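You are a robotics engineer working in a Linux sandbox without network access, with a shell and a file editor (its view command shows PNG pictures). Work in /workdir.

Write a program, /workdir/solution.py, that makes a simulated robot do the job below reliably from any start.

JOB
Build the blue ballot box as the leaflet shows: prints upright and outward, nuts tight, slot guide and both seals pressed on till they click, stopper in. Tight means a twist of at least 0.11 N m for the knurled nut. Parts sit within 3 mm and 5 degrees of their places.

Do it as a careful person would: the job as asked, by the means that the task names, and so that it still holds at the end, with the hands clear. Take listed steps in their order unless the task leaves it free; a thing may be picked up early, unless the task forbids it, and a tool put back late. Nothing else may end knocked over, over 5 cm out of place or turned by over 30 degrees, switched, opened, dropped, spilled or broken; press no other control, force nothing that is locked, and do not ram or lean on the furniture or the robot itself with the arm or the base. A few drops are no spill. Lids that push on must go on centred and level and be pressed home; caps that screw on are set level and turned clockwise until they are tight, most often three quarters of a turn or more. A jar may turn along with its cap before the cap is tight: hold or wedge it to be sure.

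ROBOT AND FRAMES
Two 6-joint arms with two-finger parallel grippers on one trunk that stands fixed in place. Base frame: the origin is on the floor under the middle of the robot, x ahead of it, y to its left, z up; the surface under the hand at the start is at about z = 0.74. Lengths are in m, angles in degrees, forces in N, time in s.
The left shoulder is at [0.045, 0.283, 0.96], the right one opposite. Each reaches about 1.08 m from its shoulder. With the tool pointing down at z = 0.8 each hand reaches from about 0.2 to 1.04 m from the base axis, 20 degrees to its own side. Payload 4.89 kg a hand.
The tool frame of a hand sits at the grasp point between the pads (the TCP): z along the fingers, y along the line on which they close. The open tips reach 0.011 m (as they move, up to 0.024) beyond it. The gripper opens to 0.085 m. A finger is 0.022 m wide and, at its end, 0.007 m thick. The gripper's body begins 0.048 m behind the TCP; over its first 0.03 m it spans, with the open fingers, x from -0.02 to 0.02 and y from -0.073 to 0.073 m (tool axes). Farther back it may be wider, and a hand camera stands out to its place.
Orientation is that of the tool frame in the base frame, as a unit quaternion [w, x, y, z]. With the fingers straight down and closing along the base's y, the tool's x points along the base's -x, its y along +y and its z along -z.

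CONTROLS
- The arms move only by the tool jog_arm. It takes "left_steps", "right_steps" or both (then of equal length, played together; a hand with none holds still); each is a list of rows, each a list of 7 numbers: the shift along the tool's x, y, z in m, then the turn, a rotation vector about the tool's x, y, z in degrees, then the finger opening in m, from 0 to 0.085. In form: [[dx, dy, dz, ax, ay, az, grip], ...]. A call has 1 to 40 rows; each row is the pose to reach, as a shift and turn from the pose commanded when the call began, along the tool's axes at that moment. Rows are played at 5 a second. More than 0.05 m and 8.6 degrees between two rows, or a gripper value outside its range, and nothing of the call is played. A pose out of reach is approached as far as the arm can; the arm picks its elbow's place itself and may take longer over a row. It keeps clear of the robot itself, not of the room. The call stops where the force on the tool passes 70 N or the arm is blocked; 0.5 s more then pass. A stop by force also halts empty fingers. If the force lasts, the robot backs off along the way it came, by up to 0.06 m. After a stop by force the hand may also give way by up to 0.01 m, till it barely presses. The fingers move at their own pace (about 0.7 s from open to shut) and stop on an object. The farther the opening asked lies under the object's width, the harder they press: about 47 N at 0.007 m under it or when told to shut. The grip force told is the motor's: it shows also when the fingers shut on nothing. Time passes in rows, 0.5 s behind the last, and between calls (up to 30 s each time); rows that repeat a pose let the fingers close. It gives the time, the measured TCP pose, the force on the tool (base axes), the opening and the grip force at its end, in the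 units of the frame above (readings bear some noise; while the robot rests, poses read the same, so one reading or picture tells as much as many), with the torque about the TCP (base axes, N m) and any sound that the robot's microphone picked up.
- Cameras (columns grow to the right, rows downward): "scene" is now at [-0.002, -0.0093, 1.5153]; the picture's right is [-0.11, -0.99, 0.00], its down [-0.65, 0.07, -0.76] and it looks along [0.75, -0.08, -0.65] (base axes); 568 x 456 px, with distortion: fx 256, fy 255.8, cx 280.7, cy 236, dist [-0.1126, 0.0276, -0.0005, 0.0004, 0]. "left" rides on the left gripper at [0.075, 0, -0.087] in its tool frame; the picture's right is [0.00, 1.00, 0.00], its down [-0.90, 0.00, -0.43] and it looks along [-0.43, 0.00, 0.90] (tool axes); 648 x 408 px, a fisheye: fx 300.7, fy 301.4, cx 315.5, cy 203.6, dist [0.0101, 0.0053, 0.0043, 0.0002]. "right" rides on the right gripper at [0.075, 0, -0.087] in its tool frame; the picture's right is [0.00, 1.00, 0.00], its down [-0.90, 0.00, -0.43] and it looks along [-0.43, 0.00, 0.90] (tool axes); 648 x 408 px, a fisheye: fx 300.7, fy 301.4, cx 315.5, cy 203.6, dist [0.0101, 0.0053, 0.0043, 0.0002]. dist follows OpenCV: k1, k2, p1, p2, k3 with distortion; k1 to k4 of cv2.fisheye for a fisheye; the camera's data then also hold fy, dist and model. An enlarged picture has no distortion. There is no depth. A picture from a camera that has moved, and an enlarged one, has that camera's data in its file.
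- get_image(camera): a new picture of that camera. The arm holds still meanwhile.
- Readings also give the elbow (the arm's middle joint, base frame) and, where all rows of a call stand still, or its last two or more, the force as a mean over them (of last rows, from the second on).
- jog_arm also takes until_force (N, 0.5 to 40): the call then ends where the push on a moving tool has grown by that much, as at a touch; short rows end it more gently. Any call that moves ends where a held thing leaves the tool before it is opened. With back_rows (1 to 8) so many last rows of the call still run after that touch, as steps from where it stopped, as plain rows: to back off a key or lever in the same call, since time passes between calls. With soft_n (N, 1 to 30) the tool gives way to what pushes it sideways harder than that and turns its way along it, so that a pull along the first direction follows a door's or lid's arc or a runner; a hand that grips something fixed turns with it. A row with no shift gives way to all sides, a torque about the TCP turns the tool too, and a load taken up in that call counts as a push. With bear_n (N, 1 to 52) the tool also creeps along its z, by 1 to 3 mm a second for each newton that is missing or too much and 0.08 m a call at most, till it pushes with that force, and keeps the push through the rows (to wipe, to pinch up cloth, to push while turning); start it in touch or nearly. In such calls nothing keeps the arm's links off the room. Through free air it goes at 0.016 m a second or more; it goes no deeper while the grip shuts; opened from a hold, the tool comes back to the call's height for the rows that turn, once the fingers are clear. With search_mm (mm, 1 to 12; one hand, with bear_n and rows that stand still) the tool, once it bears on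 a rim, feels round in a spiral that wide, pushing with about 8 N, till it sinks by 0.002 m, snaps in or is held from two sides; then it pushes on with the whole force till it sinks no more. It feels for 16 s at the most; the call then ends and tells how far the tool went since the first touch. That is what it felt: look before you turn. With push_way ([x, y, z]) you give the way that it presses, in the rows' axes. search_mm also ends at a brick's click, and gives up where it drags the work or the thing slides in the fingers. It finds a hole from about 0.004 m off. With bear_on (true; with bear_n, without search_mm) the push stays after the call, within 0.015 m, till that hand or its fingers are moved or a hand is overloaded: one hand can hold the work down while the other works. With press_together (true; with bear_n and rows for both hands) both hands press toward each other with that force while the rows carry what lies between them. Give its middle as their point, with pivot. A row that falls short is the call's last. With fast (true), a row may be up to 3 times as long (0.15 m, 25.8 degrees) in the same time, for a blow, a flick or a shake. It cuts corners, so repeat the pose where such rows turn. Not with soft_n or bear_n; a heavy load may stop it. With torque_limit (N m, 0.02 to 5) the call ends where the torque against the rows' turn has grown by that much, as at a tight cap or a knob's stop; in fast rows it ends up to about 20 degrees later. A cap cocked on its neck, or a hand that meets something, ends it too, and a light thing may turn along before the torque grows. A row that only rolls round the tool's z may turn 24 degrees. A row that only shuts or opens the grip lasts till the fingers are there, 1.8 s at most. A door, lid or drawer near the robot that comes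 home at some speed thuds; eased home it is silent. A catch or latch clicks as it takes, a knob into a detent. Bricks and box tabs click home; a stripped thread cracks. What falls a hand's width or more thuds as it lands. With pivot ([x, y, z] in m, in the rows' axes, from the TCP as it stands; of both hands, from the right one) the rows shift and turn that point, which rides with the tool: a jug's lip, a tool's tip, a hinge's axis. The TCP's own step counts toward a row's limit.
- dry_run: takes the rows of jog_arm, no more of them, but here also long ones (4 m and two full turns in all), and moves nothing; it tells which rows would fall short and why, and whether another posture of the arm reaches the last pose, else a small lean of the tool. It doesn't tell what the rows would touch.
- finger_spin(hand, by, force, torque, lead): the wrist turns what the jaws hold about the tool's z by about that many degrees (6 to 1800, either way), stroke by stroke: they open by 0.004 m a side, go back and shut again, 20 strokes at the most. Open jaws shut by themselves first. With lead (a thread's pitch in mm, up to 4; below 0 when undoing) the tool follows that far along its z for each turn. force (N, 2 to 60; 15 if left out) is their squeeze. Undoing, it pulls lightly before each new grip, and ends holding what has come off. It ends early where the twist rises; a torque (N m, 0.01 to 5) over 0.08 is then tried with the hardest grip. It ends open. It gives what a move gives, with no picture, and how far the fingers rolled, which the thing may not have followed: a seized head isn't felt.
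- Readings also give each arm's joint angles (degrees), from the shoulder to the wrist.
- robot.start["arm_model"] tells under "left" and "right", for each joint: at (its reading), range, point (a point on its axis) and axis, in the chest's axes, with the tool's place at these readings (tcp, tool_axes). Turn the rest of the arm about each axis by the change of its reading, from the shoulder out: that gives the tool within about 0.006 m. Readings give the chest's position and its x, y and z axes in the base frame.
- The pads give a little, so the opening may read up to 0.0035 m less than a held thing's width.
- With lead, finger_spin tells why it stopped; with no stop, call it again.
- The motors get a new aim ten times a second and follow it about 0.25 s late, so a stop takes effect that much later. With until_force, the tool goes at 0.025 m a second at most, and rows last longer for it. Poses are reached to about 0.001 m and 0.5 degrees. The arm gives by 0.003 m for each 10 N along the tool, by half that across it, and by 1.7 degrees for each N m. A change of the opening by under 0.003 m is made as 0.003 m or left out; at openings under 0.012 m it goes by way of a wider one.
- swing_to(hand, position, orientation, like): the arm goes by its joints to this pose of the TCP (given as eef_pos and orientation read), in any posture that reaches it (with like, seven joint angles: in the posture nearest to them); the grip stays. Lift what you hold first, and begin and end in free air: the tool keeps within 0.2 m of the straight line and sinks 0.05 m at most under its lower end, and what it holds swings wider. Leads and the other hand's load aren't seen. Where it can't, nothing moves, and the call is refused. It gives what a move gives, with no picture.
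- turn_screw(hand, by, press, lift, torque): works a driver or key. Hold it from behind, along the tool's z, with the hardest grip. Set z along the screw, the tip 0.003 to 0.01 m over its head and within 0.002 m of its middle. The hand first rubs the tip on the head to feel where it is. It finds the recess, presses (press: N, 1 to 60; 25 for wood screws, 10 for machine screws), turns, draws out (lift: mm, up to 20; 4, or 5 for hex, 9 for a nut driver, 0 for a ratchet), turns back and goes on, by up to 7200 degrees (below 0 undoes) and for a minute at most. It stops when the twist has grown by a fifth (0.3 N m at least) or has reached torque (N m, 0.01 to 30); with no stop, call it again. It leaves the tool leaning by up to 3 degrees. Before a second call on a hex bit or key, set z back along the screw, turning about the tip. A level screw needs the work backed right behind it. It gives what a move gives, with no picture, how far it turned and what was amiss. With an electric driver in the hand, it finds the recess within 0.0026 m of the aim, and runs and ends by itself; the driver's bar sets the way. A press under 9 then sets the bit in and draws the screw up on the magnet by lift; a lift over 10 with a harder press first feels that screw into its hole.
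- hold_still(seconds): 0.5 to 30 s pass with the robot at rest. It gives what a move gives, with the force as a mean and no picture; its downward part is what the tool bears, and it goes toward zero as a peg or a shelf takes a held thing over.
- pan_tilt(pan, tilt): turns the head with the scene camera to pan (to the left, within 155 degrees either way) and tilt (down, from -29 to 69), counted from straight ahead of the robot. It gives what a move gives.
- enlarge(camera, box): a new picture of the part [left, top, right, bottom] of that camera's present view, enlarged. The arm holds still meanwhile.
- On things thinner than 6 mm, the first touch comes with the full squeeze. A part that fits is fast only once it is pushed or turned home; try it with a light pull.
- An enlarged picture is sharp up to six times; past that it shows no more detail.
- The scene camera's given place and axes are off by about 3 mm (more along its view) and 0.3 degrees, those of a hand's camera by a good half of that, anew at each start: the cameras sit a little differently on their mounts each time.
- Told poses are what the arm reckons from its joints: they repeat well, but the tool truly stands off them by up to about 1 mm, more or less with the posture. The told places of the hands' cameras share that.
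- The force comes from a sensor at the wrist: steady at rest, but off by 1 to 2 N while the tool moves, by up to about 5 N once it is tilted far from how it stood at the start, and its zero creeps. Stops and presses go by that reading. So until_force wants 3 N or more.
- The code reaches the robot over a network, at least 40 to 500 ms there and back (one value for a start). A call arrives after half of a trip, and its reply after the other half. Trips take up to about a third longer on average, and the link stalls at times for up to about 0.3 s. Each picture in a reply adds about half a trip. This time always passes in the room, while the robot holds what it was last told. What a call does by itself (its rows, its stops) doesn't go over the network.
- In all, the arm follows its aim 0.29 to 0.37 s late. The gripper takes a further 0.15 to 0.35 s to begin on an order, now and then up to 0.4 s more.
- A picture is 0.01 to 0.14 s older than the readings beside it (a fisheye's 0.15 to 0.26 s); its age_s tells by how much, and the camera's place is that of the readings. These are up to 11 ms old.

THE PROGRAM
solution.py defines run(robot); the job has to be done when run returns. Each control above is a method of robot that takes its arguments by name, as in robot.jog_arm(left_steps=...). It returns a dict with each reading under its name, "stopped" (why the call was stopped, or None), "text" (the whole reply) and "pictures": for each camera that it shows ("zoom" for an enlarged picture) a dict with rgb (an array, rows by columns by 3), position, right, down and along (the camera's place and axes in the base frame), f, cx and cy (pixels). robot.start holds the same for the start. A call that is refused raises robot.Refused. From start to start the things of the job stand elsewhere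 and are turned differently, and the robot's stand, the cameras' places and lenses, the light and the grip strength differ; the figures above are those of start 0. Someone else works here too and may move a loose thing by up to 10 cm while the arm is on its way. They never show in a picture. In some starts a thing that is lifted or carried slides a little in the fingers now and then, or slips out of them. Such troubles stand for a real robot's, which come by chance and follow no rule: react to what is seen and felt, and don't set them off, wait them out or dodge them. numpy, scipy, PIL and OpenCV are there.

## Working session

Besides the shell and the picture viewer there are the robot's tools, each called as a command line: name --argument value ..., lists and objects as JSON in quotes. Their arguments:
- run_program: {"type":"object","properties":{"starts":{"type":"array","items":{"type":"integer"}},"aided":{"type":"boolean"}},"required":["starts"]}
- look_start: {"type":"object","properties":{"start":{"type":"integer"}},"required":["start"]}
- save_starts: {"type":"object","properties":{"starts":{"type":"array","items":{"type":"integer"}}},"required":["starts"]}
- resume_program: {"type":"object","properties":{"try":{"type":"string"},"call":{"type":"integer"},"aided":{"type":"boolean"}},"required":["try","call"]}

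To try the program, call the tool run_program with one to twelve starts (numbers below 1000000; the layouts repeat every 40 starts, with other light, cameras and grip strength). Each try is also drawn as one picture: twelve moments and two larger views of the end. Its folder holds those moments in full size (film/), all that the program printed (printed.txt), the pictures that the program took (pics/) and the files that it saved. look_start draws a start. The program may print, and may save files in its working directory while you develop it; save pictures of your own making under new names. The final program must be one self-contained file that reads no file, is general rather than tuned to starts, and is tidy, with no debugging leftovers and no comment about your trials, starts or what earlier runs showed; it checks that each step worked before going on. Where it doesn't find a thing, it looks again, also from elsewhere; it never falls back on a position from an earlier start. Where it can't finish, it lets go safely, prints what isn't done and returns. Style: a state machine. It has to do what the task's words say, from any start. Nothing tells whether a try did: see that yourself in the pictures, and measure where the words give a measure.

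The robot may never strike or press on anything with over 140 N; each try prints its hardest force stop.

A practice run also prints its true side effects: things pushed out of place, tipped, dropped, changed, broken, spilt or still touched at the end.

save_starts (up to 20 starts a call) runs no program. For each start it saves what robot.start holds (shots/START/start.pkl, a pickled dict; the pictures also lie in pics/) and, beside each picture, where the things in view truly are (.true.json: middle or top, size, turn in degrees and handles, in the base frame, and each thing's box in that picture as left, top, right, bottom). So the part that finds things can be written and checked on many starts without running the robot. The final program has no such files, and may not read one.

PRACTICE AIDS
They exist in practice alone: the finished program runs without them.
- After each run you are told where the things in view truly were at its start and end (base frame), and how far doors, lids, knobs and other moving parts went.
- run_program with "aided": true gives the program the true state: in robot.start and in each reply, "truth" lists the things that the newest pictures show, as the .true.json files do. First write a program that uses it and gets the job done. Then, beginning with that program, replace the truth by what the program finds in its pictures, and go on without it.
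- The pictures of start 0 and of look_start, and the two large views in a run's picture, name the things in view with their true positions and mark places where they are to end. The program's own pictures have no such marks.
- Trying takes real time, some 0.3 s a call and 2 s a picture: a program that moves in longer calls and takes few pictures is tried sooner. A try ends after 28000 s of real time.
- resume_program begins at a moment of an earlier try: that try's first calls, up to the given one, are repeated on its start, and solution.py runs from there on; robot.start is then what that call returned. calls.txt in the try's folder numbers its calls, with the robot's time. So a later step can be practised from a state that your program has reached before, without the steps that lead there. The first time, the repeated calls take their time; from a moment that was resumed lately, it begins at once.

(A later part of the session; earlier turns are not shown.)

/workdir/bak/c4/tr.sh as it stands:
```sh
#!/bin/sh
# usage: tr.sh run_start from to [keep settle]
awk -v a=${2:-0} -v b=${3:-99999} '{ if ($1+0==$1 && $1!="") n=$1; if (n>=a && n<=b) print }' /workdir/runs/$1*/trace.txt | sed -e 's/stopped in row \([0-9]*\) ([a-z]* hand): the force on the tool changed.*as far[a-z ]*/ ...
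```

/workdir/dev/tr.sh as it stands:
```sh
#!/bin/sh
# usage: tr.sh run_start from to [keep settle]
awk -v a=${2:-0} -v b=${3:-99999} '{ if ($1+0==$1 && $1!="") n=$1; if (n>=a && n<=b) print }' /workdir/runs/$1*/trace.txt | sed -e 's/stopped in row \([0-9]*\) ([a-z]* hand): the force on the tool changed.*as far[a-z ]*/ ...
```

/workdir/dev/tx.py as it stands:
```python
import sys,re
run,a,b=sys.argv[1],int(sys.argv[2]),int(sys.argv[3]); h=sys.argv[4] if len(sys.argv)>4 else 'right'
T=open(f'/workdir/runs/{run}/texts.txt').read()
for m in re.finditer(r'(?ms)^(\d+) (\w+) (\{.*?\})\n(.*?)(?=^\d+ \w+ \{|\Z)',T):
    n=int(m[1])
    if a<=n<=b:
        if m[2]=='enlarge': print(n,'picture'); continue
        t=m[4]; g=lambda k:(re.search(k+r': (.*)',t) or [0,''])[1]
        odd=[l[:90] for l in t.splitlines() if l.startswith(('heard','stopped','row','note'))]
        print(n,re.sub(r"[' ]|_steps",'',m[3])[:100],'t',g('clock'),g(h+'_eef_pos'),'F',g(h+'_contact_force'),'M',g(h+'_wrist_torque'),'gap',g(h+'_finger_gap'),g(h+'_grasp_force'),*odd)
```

```bash
cd /workdir; export OMP_NUM_THREADS=1; for d in runs/023_start{44,51,55,78} runs/024_start{81,82,83,85,86,89,90,93,94}; do echo -n "${d#*start}: "; python3 dev/tx.py ${d#runs/} 0 9999 | grep "bear_n" | sed -e 's/.*bear_n:\([0-9]*\).*, \(0\.[0-9]*\)\] F.*gap \(0\.[0-9]*\) [0-9.]*\(.*\)/\1@\2\4/' -e 's/ heard: /-/' | cut -c1-16 | tr '\n' ' '; echo; done; for s in 85 90; do echo "--- $s"; n=$(grep -n "== STOPPER" runs/024_start$s/trace.txt | head -1 | cut -d: -f2 | awk '{print $1}'); dev/tr.sh 024_start$s $n 660 zzz | grep -v "^ [a-z]* 0\.\|== \|settle" | sed -e 's/right row \([0-9]*\) (right hand): touch//' | cut -c1-100 | awk '/!/{printf "%s ", $(NF-2); next} {print}' | head -24; done
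```

```text
44: 24@0.9224-snap 24@0.9224-snap 24@0.9002-snap 
51: 24@0.923-snap 24@0.9228-snap 24@0.9007-snap 
55: 24@0.9224-snap 24@0.9223-snap 24@0.901 38@0.9003-snap 
78: 24@0.9224-snap 24@0.9233 38@0.9221-snap 24@0.9011 38@0.9-snap 
81: 24@0.9231 38@0.9219-snap 24@0.9233 38@0.9221-snap 24@0.9038 38@0.9036 52@0.9001-snap s 24@0.9176 38@0.9176 52@0.9175 
82: 24@0.9219-snap 24@0.9231 38@0.9221-snap 24@0.9002-snap 24@0.919 38@0.9175 52@0.9175 
83: 24@0.9223-snap 24@0.9224-snap 24@0.9012 38@0.8999-snap 24@0.9175 38@0.9174 52@0.9174 
85: 24@0.924 38@0.9228-snap 24@0.923-snap 24@0.9016 38@0.9006-snap 24@0.9184 38@0.9183 52@0.9182 
86: 24@0.9231-snap 24@0.9237 38@0.9228-snap 24@0.9006-snap 24@0.9183 38@0.9182 52@0.9182 
89: 24@0.9217-snap 24@0.9227 38@0.9215-snap 24@0.8993-snap 24@0.917 38@0.9169 52@0.9169 
90: 24@0.9228-snap 24@0.9236 38@0.9224-snap 24@0.9002-snap 24@0.9178 38@0.9178 52@0.9177 
93: 24@0.922-snap 
94: 24@0.9227-snap 24@0.9228-snap 24@0.9017 38@0.9006-snap 24@0.9181 38@0.9181 52@0.918 
--- 85
 484 1210.9 press_home -> ['heard: snap']
 484 1210.9 take right stopper at 0.6814 -0.3974 0.7400 yaw 79.20 lean 0.00 tilt 0
 486 1213.9 see v129 stopper [0.92] [0.7 -0.1 -0.5] [0.1 0. 0.3]
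 488 1220.4 take -> gap 0.0119
 491 1226.2 see v130 top [0.9] [-0.1 -0. 0.3] [0. -0. -0.]
 492 1226.2 see v131 other [] [-0.1 -0.4 0.6] [0.3 -0.1 -0. ]
 527 1285.0 TROUBLE the stopper doesn't find its opening | insert < fit < fit_next < step
 530 1290.0 see v132 top [0.91] [-0.1 0. 0.3] [0. -0. 0.]
 531 1290.0 see v133 other [0.91] [-0.1 -0.3 -0. ] [-0. 0.1 -0. ]
 571 1355.4 TROUBLE the stopper doesn't find its opening | insert < fit < fit_next < step
 574 1360.4 see v134 top [0.88] [0.2 -0. 0.3] [0. -0. -0.]
 575 1360.4 see v135 other [0.94] [0.1 0.1 0.2] [0.2 0. 0. ]
0.9147 0.9158 0.9147  616 1427.1 TROUBLE the stopper doesn't find its opening | insert < fit < fit_next < step
 619 1432.0 see v136 top [0.92] [-0.2 0.1 0.4] [0. -0. 0.]
 620 1432.0 see v137 other [] [-0.1 -0.2 -0.2] [0.1 0. -0. ]
 623 1439.5 insert -> [0.7 0.3 4.2] [-0.3 -0.6 -0.4] f [-0.5 -0.9 14.3]
 626 1443.9 see v138 stopper [0.93] [0.6 0.5 2. ] [-0.1 -0.1 -0.4]
 626 1443.9 press_home []
0.9225  634 1461.9 press_home -> []
 636 1465.1 see v139 top [0.91] [-0.3 0.3 0.2] [0. 0. 0.]
 637 1465.1 see v140 seal [0.94] [0.2 -0.4 -0.2] [0.1 -0. 0. ]
 638 1465.1 see v141 seal [0.85] [-0.5 0.1 -0.4] [0. 0. 0.]
 639 1465.1 see v142 stopper [0.76] [0.8 0.4 -1.7] [-0.7 0.8 -0.3]
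 640 1471.8 end wall 2725 cpu 220
--- 90
 499 1217.4 press_home -> ['heard: snap']
 499 1217.4 take right stopper at 0.7020 -0.7061 0.7400 yaw 61.64 lean 0.00 tilt 0
 502 1222.7 see v132 stopper [0.92] [0.3 -0.5 -0.5] [-0.4 0.3 0.2]
 504 1228.9 take -> gap 0.0119
 508 1239.1 see v133 top [0.93] [-0.2 0.3 0.2] [-0. 0. -0.]
 509 1239.1 see v134 other [] [-0.2 0.2 0.6] [-0.1 -0. 0.1]
 545 1297.7 TROUBLE the stopper doesn't find its opening | insert < fit < fit_next < step
 548 1302.6 see v135 top [0.91] [0.2 -0.2 0.5] [-0. 0. 0.]
 549 1302.6 see v136 other [] [0.2 0.3 0.1] [0.1 -0. 0. ]
 563 1326.3 insert -> [1.1 -0.5 4.3] [-0.1 -0.6 -0. ] f [-0.3 -1.3 12.4]
 566 1329.9 see v137 stopper [0.91] [0.6 -0.7 1.8] [0.3 -0. 0.1]
 566 1329.9 press_home []
0.9217  574 1348.0 press_home -> []
 576 1351.0 see v138 top [0.86] [-0.5 -0.5 0.4] [-0.1 0.1 -0. ]
 577 1351.0 see v139 seal [0.96] [-0.4 1. -0.2] [0. 0.1 0. ]
 578 1351.0 see v140 seal [0.94] [-0.4 0.2 -0.2] [-0. -0. 0.]
 579 1351.0 see v141 stopper [0.94] [1.3 -0.1 -0.2] [-3. 2.9 -0.5]
 579 1351.0 TROUBLE the stopper doesn't sit in its place | confirm < check < step
 579 1351.0 find_again stopper
 581 1355.6 search stopper
 583 1387.0 survey -> edge 0.591 missing ['stopper']
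 585 1389.4 survey -> edge 0.591 missing ['stopper']
 607 1420.8 survey -> edge 0.591 missing ['stopper']
 629 1457.4 survey -> edge 0.591 missing ['stopper']
```

```bash
cd /workdir; wc -l dev/p*.py; cat dev/p1_geom.py dev/p2_shapes.py
```

```text
  212 dev/p1_geom.py
   79 dev/p2_shapes.py
  208 dev/p3_vision.py
  137 dev/p4_find.py
  246 dev/p5_arm.py
  233 dev/p6_bench.py
  158 dev/p7_plan.py
  421 dev/p8_skills.py
  130 dev/p9_job.py
   10 dev/probes.py
 1834 total
"""Builds the blue ballot box with two arms and their hand cameras.

The right hand fits every part. The left hand fetches the panels and passes them over.
Parts are found by colour or shape, then measured by fitting their edges in enlarged pictures.
Poses are 4 x 4 matrices in the base frame; lengths are in m, angles in degrees.
"""
import collections
import enum
import functools
import itertools

import cv2
import numpy as np
from scipy.spatial import ConvexHull
from scipy.spatial.transform import Rotation

# ---------------------------------------------------------------- poses

MM = 0.001
TABLE = 0.74
UP = np.array([0.0, 0.0, 1.0])


def at(x=0.0, y=0.0, z=0.0):
    T = np.eye(4)
    T[:3, 3] = x, y, z
    return T


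def turned(rotvec):
    T = np.eye(4)
    T[:3, :3] = cv2.Rodrigues(np.radians(np.asarray(rotvec, float)))[0]
    return T


def rx(angle):
    return turned([angle, 0, 0])


def ry(angle):
    return turned([0, angle, 0])


def rz(angle):
    return turned([0, 0, angle])


def inv(T):
    out = np.eye(4)
    out[:3, :3] = T[:3, :3].T
    out[:3, 3] = -T[:3, :3].T @ T[:3, 3]
    return out


def apply(T, points):
    return np.asarray(points, float) @ T[:3, :3].T + T[:3, 3]


def norm(v):
    return np.linalg.norm(v, axis=-1)


def unit(v):
    return v / np.maximum(norm(v), 1e-12)[..., None]


def rotvec_of(T):
    return Rotation.from_matrix(T[:3, :3]).as_rotvec(degrees=True)


def nudge(step):
    """The pose made of a shift (first three numbers) and a rotation vector (last three)."""
    return at(*step[:3]) @ turned(step[3:])


def site(x=0.0, y=0.0, z=0.0, turn=0.0):
    """A pose from a place in mm and a turn about z."""
    return at(x * MM, y * MM, z * MM) @ rz(turn)


def yaw_of(T):
    return np.degrees(np.arctan2(T[1, 0], T[0, 0]))


def lean_of(T):
    return np.degrees(np.arccos(np.clip(T[2, 2], -1, 1)))


def levelled(T, z):
    """The pose set upright at that height."""
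    return at(*T[:2, 3], z) @ rz(yaw_of(T))


def angle_between(A, B):
    return norm(rotvec_of(inv(A) @ B))


def apart(A, B):
    return norm(A[:3, 3] - B[:3, 3])


def wrap(angle, period=360.0):
    return (angle + period / 2) % period - period / 2


DOWN = ry(180)


def pointing(yaw, tilt=0.0):
    """A tool that points down, then swung by tilt away from its camera's side."""
    return rz(yaw) @ ry(-tilt) @ DOWN


# ---------------------------------------------------------------- solids

class Solid:
    """A convex body: its faces hide things, and its edges, if sharp, can be measured in pictures."""

    def __init__(self, points, sharp=True):
        self.points, self.sharp = np.asarray(points, float), sharp
        hull = ConvexHull(self.points)
        normals = hull.equations[:, :3]
        edges = [(*np.delete(hull.simplices[i], k), i, j)
                 for i, near in enumerate(hull.neighbors) for k, j in enumerate(near)
                 if j > i and normals[i] @ normals[j] < 1 - 1e-7]
        a, b, i, j = np.array(edges).T
        self.a, self.b, self.n1, self.n2 = self.points[a], self.points[b], normals[i], normals[j]
        self.planes = np.unique(np.round(hull.equations, 7), axis=0)
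        self.low, self.high = self.points.min(0), self.points.max(0)

    def edges(self, eye):
        """The ends of the outline's edges and the sharp creases seen from eye."""
        f1 = ((eye - self.a) * self.n1).sum(1) > 0
        f2 = ((eye - self.a) * self.n2).sum(1) > 0
        seen = (f1 != f2) | (f1 & f2 & ((self.n1 * self.n2).sum(1) < 0.8))
        return self.a[seen], self.b[seen]

    def hides(self, points, eye, grow):
        """Which sight lines from points to eye pass through the body grown by that much."""
        start = points @ self.planes[:, :3].T + self.planes[:, 3] - grow
        end = self.planes[:, :3] @ eye + self.planes[:, 3] - grow
        rise = end - start
        cross = -start / np.where(np.abs(rise) < 1e-12, 1e-12, rise)
        enter = np.where(rise < 0, cross, 0).max(1).clip(0)
        leave = np.where(rise >= 0, cross, 1).min(1).clip(None, 1)
        return enter < leave


def block(x, y, z, sharp=True):
    """A box from ranges in mm; a single number means plus and minus that."""
    spans = [s if isinstance(s, tuple) else (-s, s) for s in (x, y, z)]
    return Solid(np.array(list(itertools.product(*spans))) * MM, sharp)


def circle(radius, z, x=0.0, y=0.0, sides=32):
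    a = np.linspace(0, 2 * np.pi, sides + 1)
    return np.stack([x + radius * np.cos(a), y + radius * np.sin(a), np.full_like(a, z)], 1) * MM


def lathe(profile, x=0.0, y=0.0, sides=32):
    """A round body from (radius, height) pairs in mm."""
    return Solid(np.vstack([circle(r, z, x, y, sides)[1:] for r, z in profile]))


def rectangle(x, y, z):
    (x0, x1), (y0, y1) = [s if isinstance(s, tuple) else (-s, s) for s in (x, y)]
    return np.array([[x0, y0, z], [x1, y0, z], [x1, y1, z], [x0, y1, z], [x0, y0, z]]) * MM


class Shape:
    """A part's model: solids, and further lines that show on it, such as the rims of holes."""

    def __init__(self, solids, lines=(), bulk=None):
        self.solids, self.lines = list(solids), list(lines)
        self.points = np.vstack([s.points for s in self.solids] + self.lines)
        self.low, self.high = self.points.min(0), self.points.max(0)
        self.corners = np.array(list(itertools.product(*zip(self.low, self.high))))
        bulk = bulk or self.solids
        self.middles = np.array([(s.low + s.high) / 2 for s in bulk])
        self.halves = np.array([(s.high - s.low) / 2 for s in bulk])

    def moved(self, T):
        return Shape([Solid(apply(T, s.points), s.sharp) for s in self.solids], [apply(T, line) for line in self.lines])

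    def boxes(self, pose):
        """Its bulk as rows of middle, half sizes and axes."""
        axes = np.tile(pose[:3, :3].T.ravel(), (len(self.middles), 1))
        return np.hstack([apply(pose, self.middles), self.halves, axes])


def extents(boxes):
    """How far boxes reach from their middles along the base frame's axes."""
    return np.abs(boxes[:, 6:].reshape(-1, 3, 3) * boxes[:, 3:6, None]).sum(1)


def clearance(first, second):
    """The gap between two sets of boxes, capped at 5 cm; negative where they overlap."""
    if not len(first) or not len(second):
        return 0.05
    spread = np.abs(first[:, None, :3] - second[None, :, :3]) - extents(first)[:, None] - extents(second)[None]
    i, j = np.nonzero(spread.max(2) < 0.05)
    if not len(i):
        return 0.05
    a, b = first[i], second[j]
    A, B = a[:, 6:].reshape(-1, 3, 3), b[:, 6:].reshape(-1, 3, 3)
    crosses = np.cross(A[:, :, None], B[:, None]).reshape(-1, 9, 3)
    crosses = np.where(norm(crosses)[..., None] > 1e-3, unit(crosses), A[:, :1])
    axes = np.concatenate([A, B, crosses], 1)
    gaps = (np.abs(axes @ (b[:, :3] - a[:, :3])[..., None])
            - np.abs(axes @ A.transpose(0, 2, 1)) @ a[:, 3:6, None]
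            - np.abs(axes @ B.transpose(0, 2, 1)) @ b[:, 3:6, None])
    return float(min(0.05, gaps.max(1).min()))


# ---------------------------------------------------------------- the parts, in mm from their feet

FLOOR, RIM, POST_HIGH, PANEL_HIGH, PLATE, SLOT_Y = 10.0, 16.0, 110.0, 109.0, 4.0, -32.0
SIGNS = [(1, 1), (-1, 1), (-1, -1), (1, -1)]
CORNERS = [(90 * i, 65 * j) for i, j in SIGNS]
ROD_TIPS = [152.4, 137.5, 152.4, 137.5]


def rod(corner, foot):
    tip = ROD_TIPS[corner]
    return lathe([(2.5, foot), (2.5, tip - 1.4), (1.5, tip)], *CORNERS[corner], sides=16)


def post_block(i, j):
    rings = [(2.15, 11, 0), (2.15, 11, POST_HIGH - 2), (3.35, 10, POST_HIGH)]
    return Solid(np.vstack([rectangle((a * i, b * i), (a * j, b * j), z) for a, b, z in rings]))


def panel(half):
    rim = [(half - 2.6, 0), (half, 2.6), (half, PANEL_HIGH - 2.6), (half - 2.6, PANEL_HIGH)]
    return Shape([Solid(np.array([(i * x, y, z) for x, z in rim for i in (-1, 1) for y in (-1.5, 1.5)]) * MM)])


def handle():
    bar = apply(at(0, 14 * MM, 34.8 * MM) @ ry(90), lathe([(4.5, -32), (4.5, 32)], sides=16).points)
    return [Solid(bar)] + [lathe([(4.5, PLATE), (4.5, 30)], x, 14, sides=16) for x in (-40, 40)]


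RODS = [rod(k, RIM) for k in range(4)]
WALLS = [wall for s in (-1, 1) for wall in (block((101.7 * s, 105.6 * s), 80.6, (0, RIM)),
                                            block(105.6, (76.7 * s, 80.6 * s), (0, RIM)))]
BASE = Shape([block(105.6, 80.6, (0, RIM))] + RODS, [rectangle(101.7, 76.7, RIM)],
             [block(105.6, 80.6, (0, FLOOR))] + WALLS + RODS)
FINISHED = Shape([block(105.6, 80.6, (0, 162))])
POST = Shape([post_block(i, j) for i, j in SIGNS] + [lathe([(6, 0), (6, POST_HIGH)])],
             [circle(3, POST_HIGH)], [block(11, 11, (0, POST_HIGH))])
WINDOW, PRINTED = panel(58), panel(83)
TOP = Shape([block(105.5, 80.5, (0, PLATE))] + handle(),
            [circle(3.15, PLATE, x, y) for x, y in CORNERS] + [rectangle(51.2, (SLOT_Y - 8, SLOT_Y + 8), PLATE)],
            [block(105.5, 80.5, (0, PLATE)), block(45, (9, 19), (PLATE, 39.5))])
NUT = Shape([lathe([(9.75, 4.45), (9.75, 13.3), (9.05, 14.05)]), lathe([(7.05, 0), (7.05, 4.45)])],
            [circle(2.85, 14.05)])
SEAL = Shape([lathe([(8, 0), (8, 15.05), (6, 17.1)])])
GUIDE = Shape([block(55, 14, (7, 19)), block(50.3, 7.4, (0, 7))], [rectangle(45, 4, 19)])
STOPPER = Shape([block(50, 9, (10, 13.2)), block(16.8, 5.8, (13.2, 28), sharp=False), block(44.2, 3.5, (0, 10))])
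HOLDER = Shape([block(110, 25, (0, 10))], bulk=[block(110, 25, (0, 10)), block(87, 3, (10, 42))])
RACK = Shape([block(75, 75, (0, 8)), block((30, 50), 75, (8, 29)), block((-50, -30), 75, (8, 29))])
STAND = Shape([block(55, 20, (0, 5)), block(54, 12, (5, 17))], [rectangle(46, 4.3, 17)])


def finger_tip(gap):
    """How far the tips reach beyond the grasp point at that opening."""
    return -0.0323 + np.sqrt(0.05715 ** 2 - (gap / 2 - 0.005) ** 2)


def pad_outlines(gap):
    """The edges of both pads that stand out against the table in the hand's own picture."""
    y, z = gap / 2 / MM, finger_tip(gap) / MM
    ends = [[(-10.7, y, z - 34), (-10.7, y, z - 4)], [(-7, y, z), (7, y, z)],
            [(11.3, y + 1, z - 1.15), (11.3, y + 5.5, z - 1.15)], [(11.3, y + 6.4, z - 4), (11.3, y + 6.4, z - 11)]]
    return [np.array(line) * [MM, s * MM, MM] for line in ends for s in (-1, 1)]


@functools.lru_cache(None)
def hand_at(opening):
    """The hand at that opening in mm; its first four boxes are the fingers."""
    y, z = opening / 2, finger_tip(opening * MM) / MM
    pairs = [(11, y, y + 6.5, z - 38, z), (8, y + 6, y + 14, z - 43, z - 4.5),
             (16, y + 1, y + 33, z - 58, z - 41), (20, 4 + y / 2, max(67, y + 33), -95, z - 56)]
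    seen = [block(x, (s * inner, s * outer), (back, front)) for x, inner, outer, back, front in pairs for s in (-1, 1)]
    seen += [block(20, 42, (-100, -47))]
    behind = [block(38, 38, (-290, -100)), block((30, 98), 17, (-118, -80)), block((-56, -30), 17, (-120, -82))]
    return Shape(seen, bulk=seen + behind)


def hand_shape(gap):
    return hand_at(round(gap / MM))
```

```bash
cd /workdir; cat dev/p3_vision.py dev/p4_find.py
```

```text
# ---------------------------------------------------------------- pictures

def camera_of(picture):
    T = at(*picture["position"])
    axes = np.stack([picture[k] for k in ("right", "down", "along")], 1)
    T[:3, :3] = Rotation.from_matrix(axes).as_matrix()
    return T


class View:
    """An enlarged picture, with the camera's pose and what may hide things in it."""

    def __init__(self, picture, camera):
        self.rgb = picture["rgb"].astype(np.float32)
        self.smooth = cv2.GaussianBlur(self.rgb, (0, 0), 0.8)
        self.f = picture["f"]
        self.centre = np.array([picture["cx"], picture["cy"]])
        self.size = np.array(self.rgb.shape[1::-1])
        self.camera = camera
        self.screens = []
        self.fields = {}
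        grain = (self.rgb - self.smooth)[::3, ::3]
        self.faint = max(0.9, 0.6 * float(np.median(norm(grain))))

    @property
    def eye(self):
        return self.camera[:3, 3]

    def project(self, points):
        local = (points - self.eye) @ self.camera[:3, :3]
        return local[..., :2] / np.maximum(local[..., 2:], 1e-3) * self.f + self.centre

    def inside(self, uv, border=0):
        return ((uv >= border) & (uv <= self.size - 1 - border)).all(-1)

    def on_level(self, uv, z):
        """Where the sight lines through these pixels meet the height z."""
        flat = (np.asarray(uv, float) - self.centre) / self.f
        rays = np.concatenate([flat, np.ones_like(flat[..., :1])], -1) @ self.camera[:3, :3].T
        return self.eye + rays * (z - self.eye[2]) / rays[..., 2:]

    def pixel(self, point):
        """The size of a pixel at that point."""
        return float((point - self.eye) @ self.camera[:3, 2]) / self.f

    def hidden(self, points, screens, grow):
        out = np.zeros(len(points), bool)
        for shape, pose in screens:
            back = inv(pose)
            local, eye = apply(back, points), apply(back, self.eye)
            for solid in shape.solids:
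                out |= solid.hides(local, eye, grow)
        return out

    def edge_field(self, blur):
        """Strength and direction of the edges, as a doubled angle, spread over blur pixels."""
        if 0 not in self.fields:
            gx = cv2.Sobel(self.smooth, cv2.CV_32F, 1, 0) / 8
            gy = cv2.Sobel(self.smooth, cv2.CV_32F, 0, 1) / 8
            xx, yy, xy = (gx * gx).sum(2), (gy * gy).sum(2), (gx * gy).sum(2)
            self.fields[0] = np.dstack([xx - yy, 2 * xy]) / (xx + yy + (3 * self.faint) ** 2)[..., None]
        blur = max(1, round(blur))
        if blur not in self.fields:
            self.fields[blur] = cv2.GaussianBlur(self.fields[0], (0, 0), blur)
        return self.fields[blur]


def sample(image, uv):
    """The image's values at pixel places given as rows by columns by 2."""
    uv = uv.astype(np.float32)
    return cv2.remap(image, uv[..., 0], uv[..., 1], cv2.INTER_LINEAR)


def outline(view, shape, pose, screens, spacing=5.0):
    """Points and directions along the shape's visible edges, in its own frame."""
    eye = apply(inv(pose), view.eye)
    pieces = [s.edges(eye) for s in shape.solids if s.sharp] + [(line[:-1], line[1:]) for line in shape.lines]
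    a, b = (np.vstack(p) for p in zip(*pieces))
    length = norm(view.project(apply(pose, a)) - view.project(apply(pose, b))).clip(0, 3000)
    ends = np.cumsum(length)
    marks = np.arange(spacing / 2, ends[-1], spacing)
    k = np.searchsorted(ends, marks)
    points = b[k] - (b - a)[k] * ((ends[k] - marks) / length[k])[:, None]
    ways = unit(b - a)[k]
    keep = view.inside(view.project(apply(pose, points)), 4)
    points, ways = points[keep], ways[keep]
    placed = apply(pose, points)
    keep = ~view.hidden(placed, [(shape, pose)], -0.05 * MM)
    keep &= ~view.hidden(placed, view.screens + list(screens), 0.7 * MM)
    return points[keep], ways[keep]


def across(view, pose, points, ways):
    """Pixel places of edge points, and the directions across the edges there."""
    uv = view.project(apply(pose, points))
    along = unit(view.project(apply(pose, points + ways * 1e-4)) - uv)
    return uv, along[:, ::-1] * [1, -1]


def edge_offsets(view, uv, normals, reach):
    """How far along each normal the likeliest edge lies; nan where there is none."""
    steps = np.arange(-np.ceil(reach) - 2, np.ceil(reach) + 2.1, 0.5)
    line = uv[:, None] + normals[:, None] * steps[:, None]
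    side = (normals[:, ::-1] * [1, -1])[:, None]
    profile = sum(sample(view.smooth, line + side * k) for k in (-2, -1, 0, 1, 2)) / 5
    slope = norm(profile[:, 4:] - profile[:, :-4]) / 2
    slope[~view.inside(line[:, 2:-2], 3)] = 0
    before, here, after = slope[:, :-2], slope[:, 1:-1], slope[:, 2:]
    steps = steps[3:-3]
    peak = (here >= before) & (here > after) & (here > view.faint) & (before * after > 0)
    merit = peak * np.sqrt(here) * np.exp(-(steps / reach) ** 2)
    rows, k = np.arange(len(uv)), merit.argmax(1)
    bend = (before - 2 * here + after)[rows, k]
    fine = 0.25 * (before - after)[rows, k] / np.minimum(bend, -1e-6)
    return np.where(peak[rows, k], steps[k] + fine, np.nan)


def refine(views, shape, pose, spread, screens=(), reach=6.0, prior=None):
    """Fits the shape's pose to the edges; also gives the share of its edges that were seen.

    spread tells how far the pose may be from the prior, along and about the shape's axes.
    """
    prior = pose if prior is None else prior
    spread = np.asarray(spread, float)
    probes = np.array([nudge(s) for s in np.diag([1e-5] * 3 + [5e-3] * 3)])
    share, expected = 0.0, sum(len(outline(view, shape, prior, screens)[0]) for view in views)
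    for span in (reach, reach, 0.7 * reach, 0.5 * reach, 2.5, 2.0, 2.0):
        span = max(span, 2.0)
        found, total = [], 0
        for view in views:
            points, ways = outline(view, shape, pose, screens)
            if len(points):
                uv, normals = across(view, pose, points, ways)
                offset = edge_offsets(view, uv, normals, span)
                ok = np.isfinite(offset)
                found.append((view, points[ok], normals[ok], uv[ok] + normals[ok] * offset[ok, None]))
                total += len(points)
        if sum(len(f[1]) for f in found) < 8:
            return pose, 0.0

        def misses(T):
            return np.concatenate([((v.project(apply(T, p)) - goal) * n).sum(1) for v, p, n, goal in found])

        for _ in range(3):
            miss = misses(pose)
            slope = np.stack([(misses(pose @ P) - miss) for P in probes], 1) / ([1e-5] * 3 + [5e-3] * 3)
            weight = 1 / (1 + (miss / (0.3 * span)) ** 2) ** 2 * min(1.0, 150 / len(miss))
            off = inv(prior) @ pose
            drift = np.concatenate([off[:3, 3], rotvec_of(off)]) / spread
            J = slope * spread
            step = np.linalg.solve(J.T @ (J * weight[:, None]) + np.eye(6), -J.T @ (weight * miss) - drift)
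            pose = pose @ nudge(step * spread)
        share = float((np.abs(misses(pose)) < 1.0).sum()) / max(total, 0.8 * expected, 30)
    return pose, share


def rank(view, shape, poses, screens, blur):
    """Scores poses that lie near each other by how well the edges follow the shape."""
    middle = poses[len(poses) // 2]
    points, ways = outline(view, shape, middle, screens)
    if not len(points):
        return np.zeros(len(poses))
    pick = np.linspace(0, len(points) - 1, min(len(points), 250)).astype(int)
    points, ways = points[pick], ways[pick]
    turn, shift = poses[:, :3, :3].transpose(0, 2, 1), poses[:, None, :3, 3]
    uv = view.project(points @ turn + shift)
    u, v = np.moveaxis(unit(view.project((points + ways * 1e-4) @ turn + shift) - uv), -1, 0)
    field = sample(view.edge_field(blur), uv)
    return (field[..., 0] * (v * v - u * u) - field[..., 1] * 2 * u * v).mean(1)


def likeliest(view, shape, pose, spread, screens, tries):
    """The best places on a grid within twice the spread of that pose, and its pitch in pixels."""
    points = outline(view, shape, pose, screens)[0]
    if not len(points):
        return [], 0.0
    uv = view.project(apply(pose, points))
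    travel = np.array([np.percentile(norm(view.project(apply(pose @ nudge(2 * s), points)) - uv), 80)
                       for s in np.diag(spread)])
    pitch = 2.5
    while np.prod(2 * np.round(travel / pitch) + 1) > 5000:
        pitch *= 1.1
    counts = np.round(travel / pitch).astype(int)
    cells = np.array(list(itertools.product(*[range(-n, n + 1) for n in counts])))
    steps = cells * 2 * spread / np.maximum(counts, 1)
    poses = np.tile(np.eye(4), (len(steps), 1, 1))
    poses[:, :3, :3] = Rotation.from_rotvec(steps[:, 3:], degrees=True).as_matrix()
    poses[:, :3, 3] = steps[:, :3]
    poses = pose @ poses
    score = rank(view, shape, poses, screens, pitch / 2)
    best = []
    while len(best) < tries and np.isfinite(score.max()):
        best.append(poses[score.argmax()])
        score[np.abs(cells - cells[score.argmax()]).max(1) < 2] = -np.inf
    return best, pitch


def locate(views, shape, pose, spread, screens=(), tries=4):
    """Searches for the shape within twice the spread of that pose, and fits it."""
    spread = np.asarray(spread, float)
    best = pose, 0.0
    for free in (np.ones(6), [1, 1, 0, 0, 0, 0], [1, 0, 1, 0, 0, 0]):
        starts, pitch = likeliest(views[0], shape, best[0], spread * free, screens, tries)
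        fits = [refine(views, shape, T, spread, screens, 1.2 * pitch, pose) for T in starts]
        best, tries = max([best] + fits, key=lambda fit: fit[1]), 1
    return best


# ---------------------------------------------------------------- finding things

MAP_CORNER, MAP_SIZE = np.array([0.54, -0.85]), (580, 1250)
TINTS = {"blue": ((-2.0, 0.45), (-0.1, 3.0)), "yellow": ((-0.15, -4.0), (0.35, -0.52)),
         "red": ((0.42, -0.35), (3.0, 0.6)), "wood": ((0.1, -0.52), (0.42, -0.12)),
         "teal": ((-0.8, 0.0), (-0.13, 0.42)), "table": ((-0.08, -0.08), (0.08, 0.08))}
RESTING = np.array([2 * MM, 2 * MM, 0.4 * MM, 0.15, 0.15, 1.5])
RACK_SLOTS = [at(0, y * MM, 8 * MM) for y in (-54, -18, 18, 54)]
RACK_PANELS = ["window", "window", "printed", "printed"]
SHAPES = {"base": BASE, "post": POST, "window": WINDOW, "printed": PRINTED, "top": TOP, "nut": NUT, "seal": SEAL,
          "guide": GUIDE, "stopper": STOPPER, "holder": HOLDER, "rack": RACK, "stand": STAND}


def from_above(view, image, height):
    """The image as a map of the level that high over the table, at 1 mm a pixel."""
    middle = view.on_level(view.centre, TABLE + height)
    square = middle + 0.05 * np.array([(i, j, 0) for i, j in SIGNS])
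    cells = (square[:, :2] - MAP_CORNER) / MM
    warp = cv2.getPerspectiveTransform(np.float32(view.project(square)), np.float32(cells))
    return cv2.warpPerspective(np.float32(image), warp, MAP_SIZE)


def tinted(view, name):
    """Where the picture has that tint against the table's, and where it is bright enough to tell."""
    logs = np.log(view.smooth + 2)
    ratios, light = logs[..., ::2] - logs[..., 1:2], view.smooth.max(2)
    plain = (norm(ratios - [0.11, -0.18]) < 0.15) & (light > 60)
    if not plain.any():
        return plain, plain
    ratios -= np.median(ratios[plain], 0)
    clear = light > (0.42 if name == "red" else 0.3) * np.median(light[plain])
    return clear & (ratios > TINTS[name][0]).all(2) & (ratios < TINTS[name][1]).all(2), clear


def table_edge(views):
    """How far ahead the table begins."""
    votes = sum(from_above(view, np.dstack([tinted(view, "table")[0], view.rgb[..., 0] >= 0]), 0.0) for view in views)
    plain, seen = votes.sum(0).T
    return MAP_CORNER[0] + np.argmax(plain > 0.5 * seen + 1) * MM


def patches(views, name, height, lengths, widths):
    """Table poses, x along their length, of the patches that have that tint and size (mm)."""
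    votes = sum(from_above(view, np.dstack(tinted(view, name)), height) for view in views)
    mask = cv2.morphologyEx(np.uint8(votes[..., 0] > 0.4 * votes[..., 1] + 0.05), cv2.MORPH_OPEN, np.ones((3, 3)))
    poses = []
    for contour in cv2.findContours(mask, cv2.RETR_EXTERNAL, cv2.CHAIN_APPROX_SIMPLE)[0]:
        middle, size, angle = cv2.minAreaRect(contour)
        if lengths[0] < max(size) < lengths[1] and widths[0] < min(size) < widths[1]:
            poses.append(at(*(MAP_CORNER + np.multiply(middle, MM)), TABLE) @ rz(angle + 90 * (size[1] > size[0])))
    return poses


def bores(views, height, screens):
    """Places of small dark holes with a brighter ring all round, that high over the table and not part of a screen."""
    ring, places = cv2.circle(np.zeros((11, 11), np.uint8), (5, 5), 5, 1), []
    for view in views:
        grey = from_above(view, view.smooth.mean(2), height)
        darkness = (cv2.erode(grey, ring) - cv2.blur(grey, (3, 3))) / (cv2.dilate(grey, ring) + 20)
        for cell in np.argwhere((darkness > 0.22) & (darkness == cv2.dilate(darkness, np.ones((15, 15))))):
            place = at(*(MAP_CORNER + cell[::-1] * MM), TABLE)
            hole = apply(place, [[0, 0, height], [0, 0, height - 12 * MM]])
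            if not view.hidden(hole, screens, 0.0).any() and all(apart(place, other) > 2 * MM for other in places):
                places.append(place)
    return places


def facing(views, shape, pose, count=2):
    """The views that show most of the shape, the best first."""
    def merit(view):
        uv = view.project(apply(pose, shape.corners))
        return view.inside(uv, 10).mean() - 0.3 * norm(uv.mean(0) - view.centre) / view.size[0]
    ranked = sorted(views, key=merit, reverse=True)[:count]
    return ranked[:1] + [view for view in ranked[1:] if merit(view) > 0.6]


def overlap(view, shape, pose, tint):
    """How well the shape's silhouette agrees with the patch of that tint round it, from 0 to 1."""
    drawn = np.zeros(view.rgb.shape[:2], np.uint8)
    for solid in shape.solids:
        cv2.fillConvexPoly(drawn, cv2.convexHull(np.int32(view.project(apply(pose, solid.points)).round())), 1)
    near = cv2.distanceTransform(1 - drawn, cv2.DIST_L2, 3) < 0.012 / view.pixel(pose[:3, 3])
    patch = tinted(view, tint)[0] & near
    return (patch & drawn).sum() / max(1, (patch | drawn).sum())


def best_fit(views, shape, guesses, screens=(), tint=None):
    """The best of the fits from these pairs of pose and spread, with its share."""
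    def merit(fit):
        return fit[1] + (3 * overlap(facing(views, shape, fit[0])[0], shape, fit[0], tint) if tint else 0)
    return max((locate(facing(views, shape, pose), shape, pose, spread, screens) for pose, spread in guesses), key=merit)


def stopper_guesses(T):
    """It may stand on the table or in its stand, or lie on either side."""
    standing = [(T @ at(z=z * MM), RESTING * [1, 1, 1.5, 6, 10, 1]) for z in (1, 7)]
    lying = [(T @ at(z=9 * MM) @ rx(s * 90) @ at(z=-14 * MM), RESTING * [1, 0.4, 5, 20, 10, 0.1]) for s in (-1, 1)]
    return standing + lying


def candidates(kind, views, screens):
    """For each place where such a thing may be, the poses and spreads worth fitting."""
    if kind in ("base", "top"):
        return [[(T @ rz(turn), RESTING) for turn in (0, 180)[:1 + (kind == "top")]]
                for T in patches(views, "blue", 8 * MM, (190, 250), (140, 195))]
    if kind == "guide":
        return [[(T, RESTING)] for T in patches(views, "yellow", 16 * MM, (90, 130), (15, 45))]
    if kind == "stopper":
        return [stopper_guesses(T) for T in patches(views, "red", 16 * MM, (75, 125), (8, 45))]
    if kind == "seal":
        return [[(T, RESTING)] for T in patches(views, "red", 12 * MM, (10, 30), (9, 24))]
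    if kind == "stand":
        return [[(T, RESTING * [2, 2, 1, 1, 1, 2])] for T in patches(views, "wood", 10 * MM, (95, 140), (22, 58))]
    if kind == "nut":
        return [[(T, RESTING * [0.5, 0.5, 1, 1, 1, 0.01])] for T in bores(views, 14 * MM, screens)]
    if kind == "post":
        return [[(T @ at(z=10 * MM), RESTING * [0.5, 0.5, 1, 2, 2, 15])] for T in bores(views, 120 * MM, screens)]
    wide = RESTING * [8, 8, 1, 1, 1, 5]
    by_foot = [[(T @ rz(turn) @ at(y=y * MM), wide) for turn in range(0, 360, 90) for y in (0, 40)]
               for T in patches(views, "wood", 8 * MM, (135, 215), (60, 215))]
    by_windows = [[(T @ rz(turn) @ at(y=36 * MM), wide) for turn in (0, 180)]
                  for view in views for T in patches([view], "teal", 70 * MM, (90, 170), (25, 140))]
    return by_foot + by_windows


FULL_RACK = Shape(RACK.solids + [SHAPES[kind].moved(slot).solids[0] for slot, kind in zip(RACK_SLOTS, RACK_PANELS)])


def find(kind, views, screens, edge):
    """The poses of all such things in the views, each with the share of its edges seen, the best first."""
    shape = FULL_RACK if kind == "rack" else SHAPES[kind]
    places = [guesses for guesses in candidates(kind, views, screens) if guesses[0][0][0, 3] > edge + 6 * MM]
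    tint = "red" if kind == "stopper" else None
    fits = sorted((best_fit(views, shape, guesses, screens, tint) for guesses in places), key=lambda fit: -fit[1])
    return [fit for k, fit in enumerate(fits) if all(apart(fit[0], other[0]) > 12 * MM for other in fits[:k])]
```

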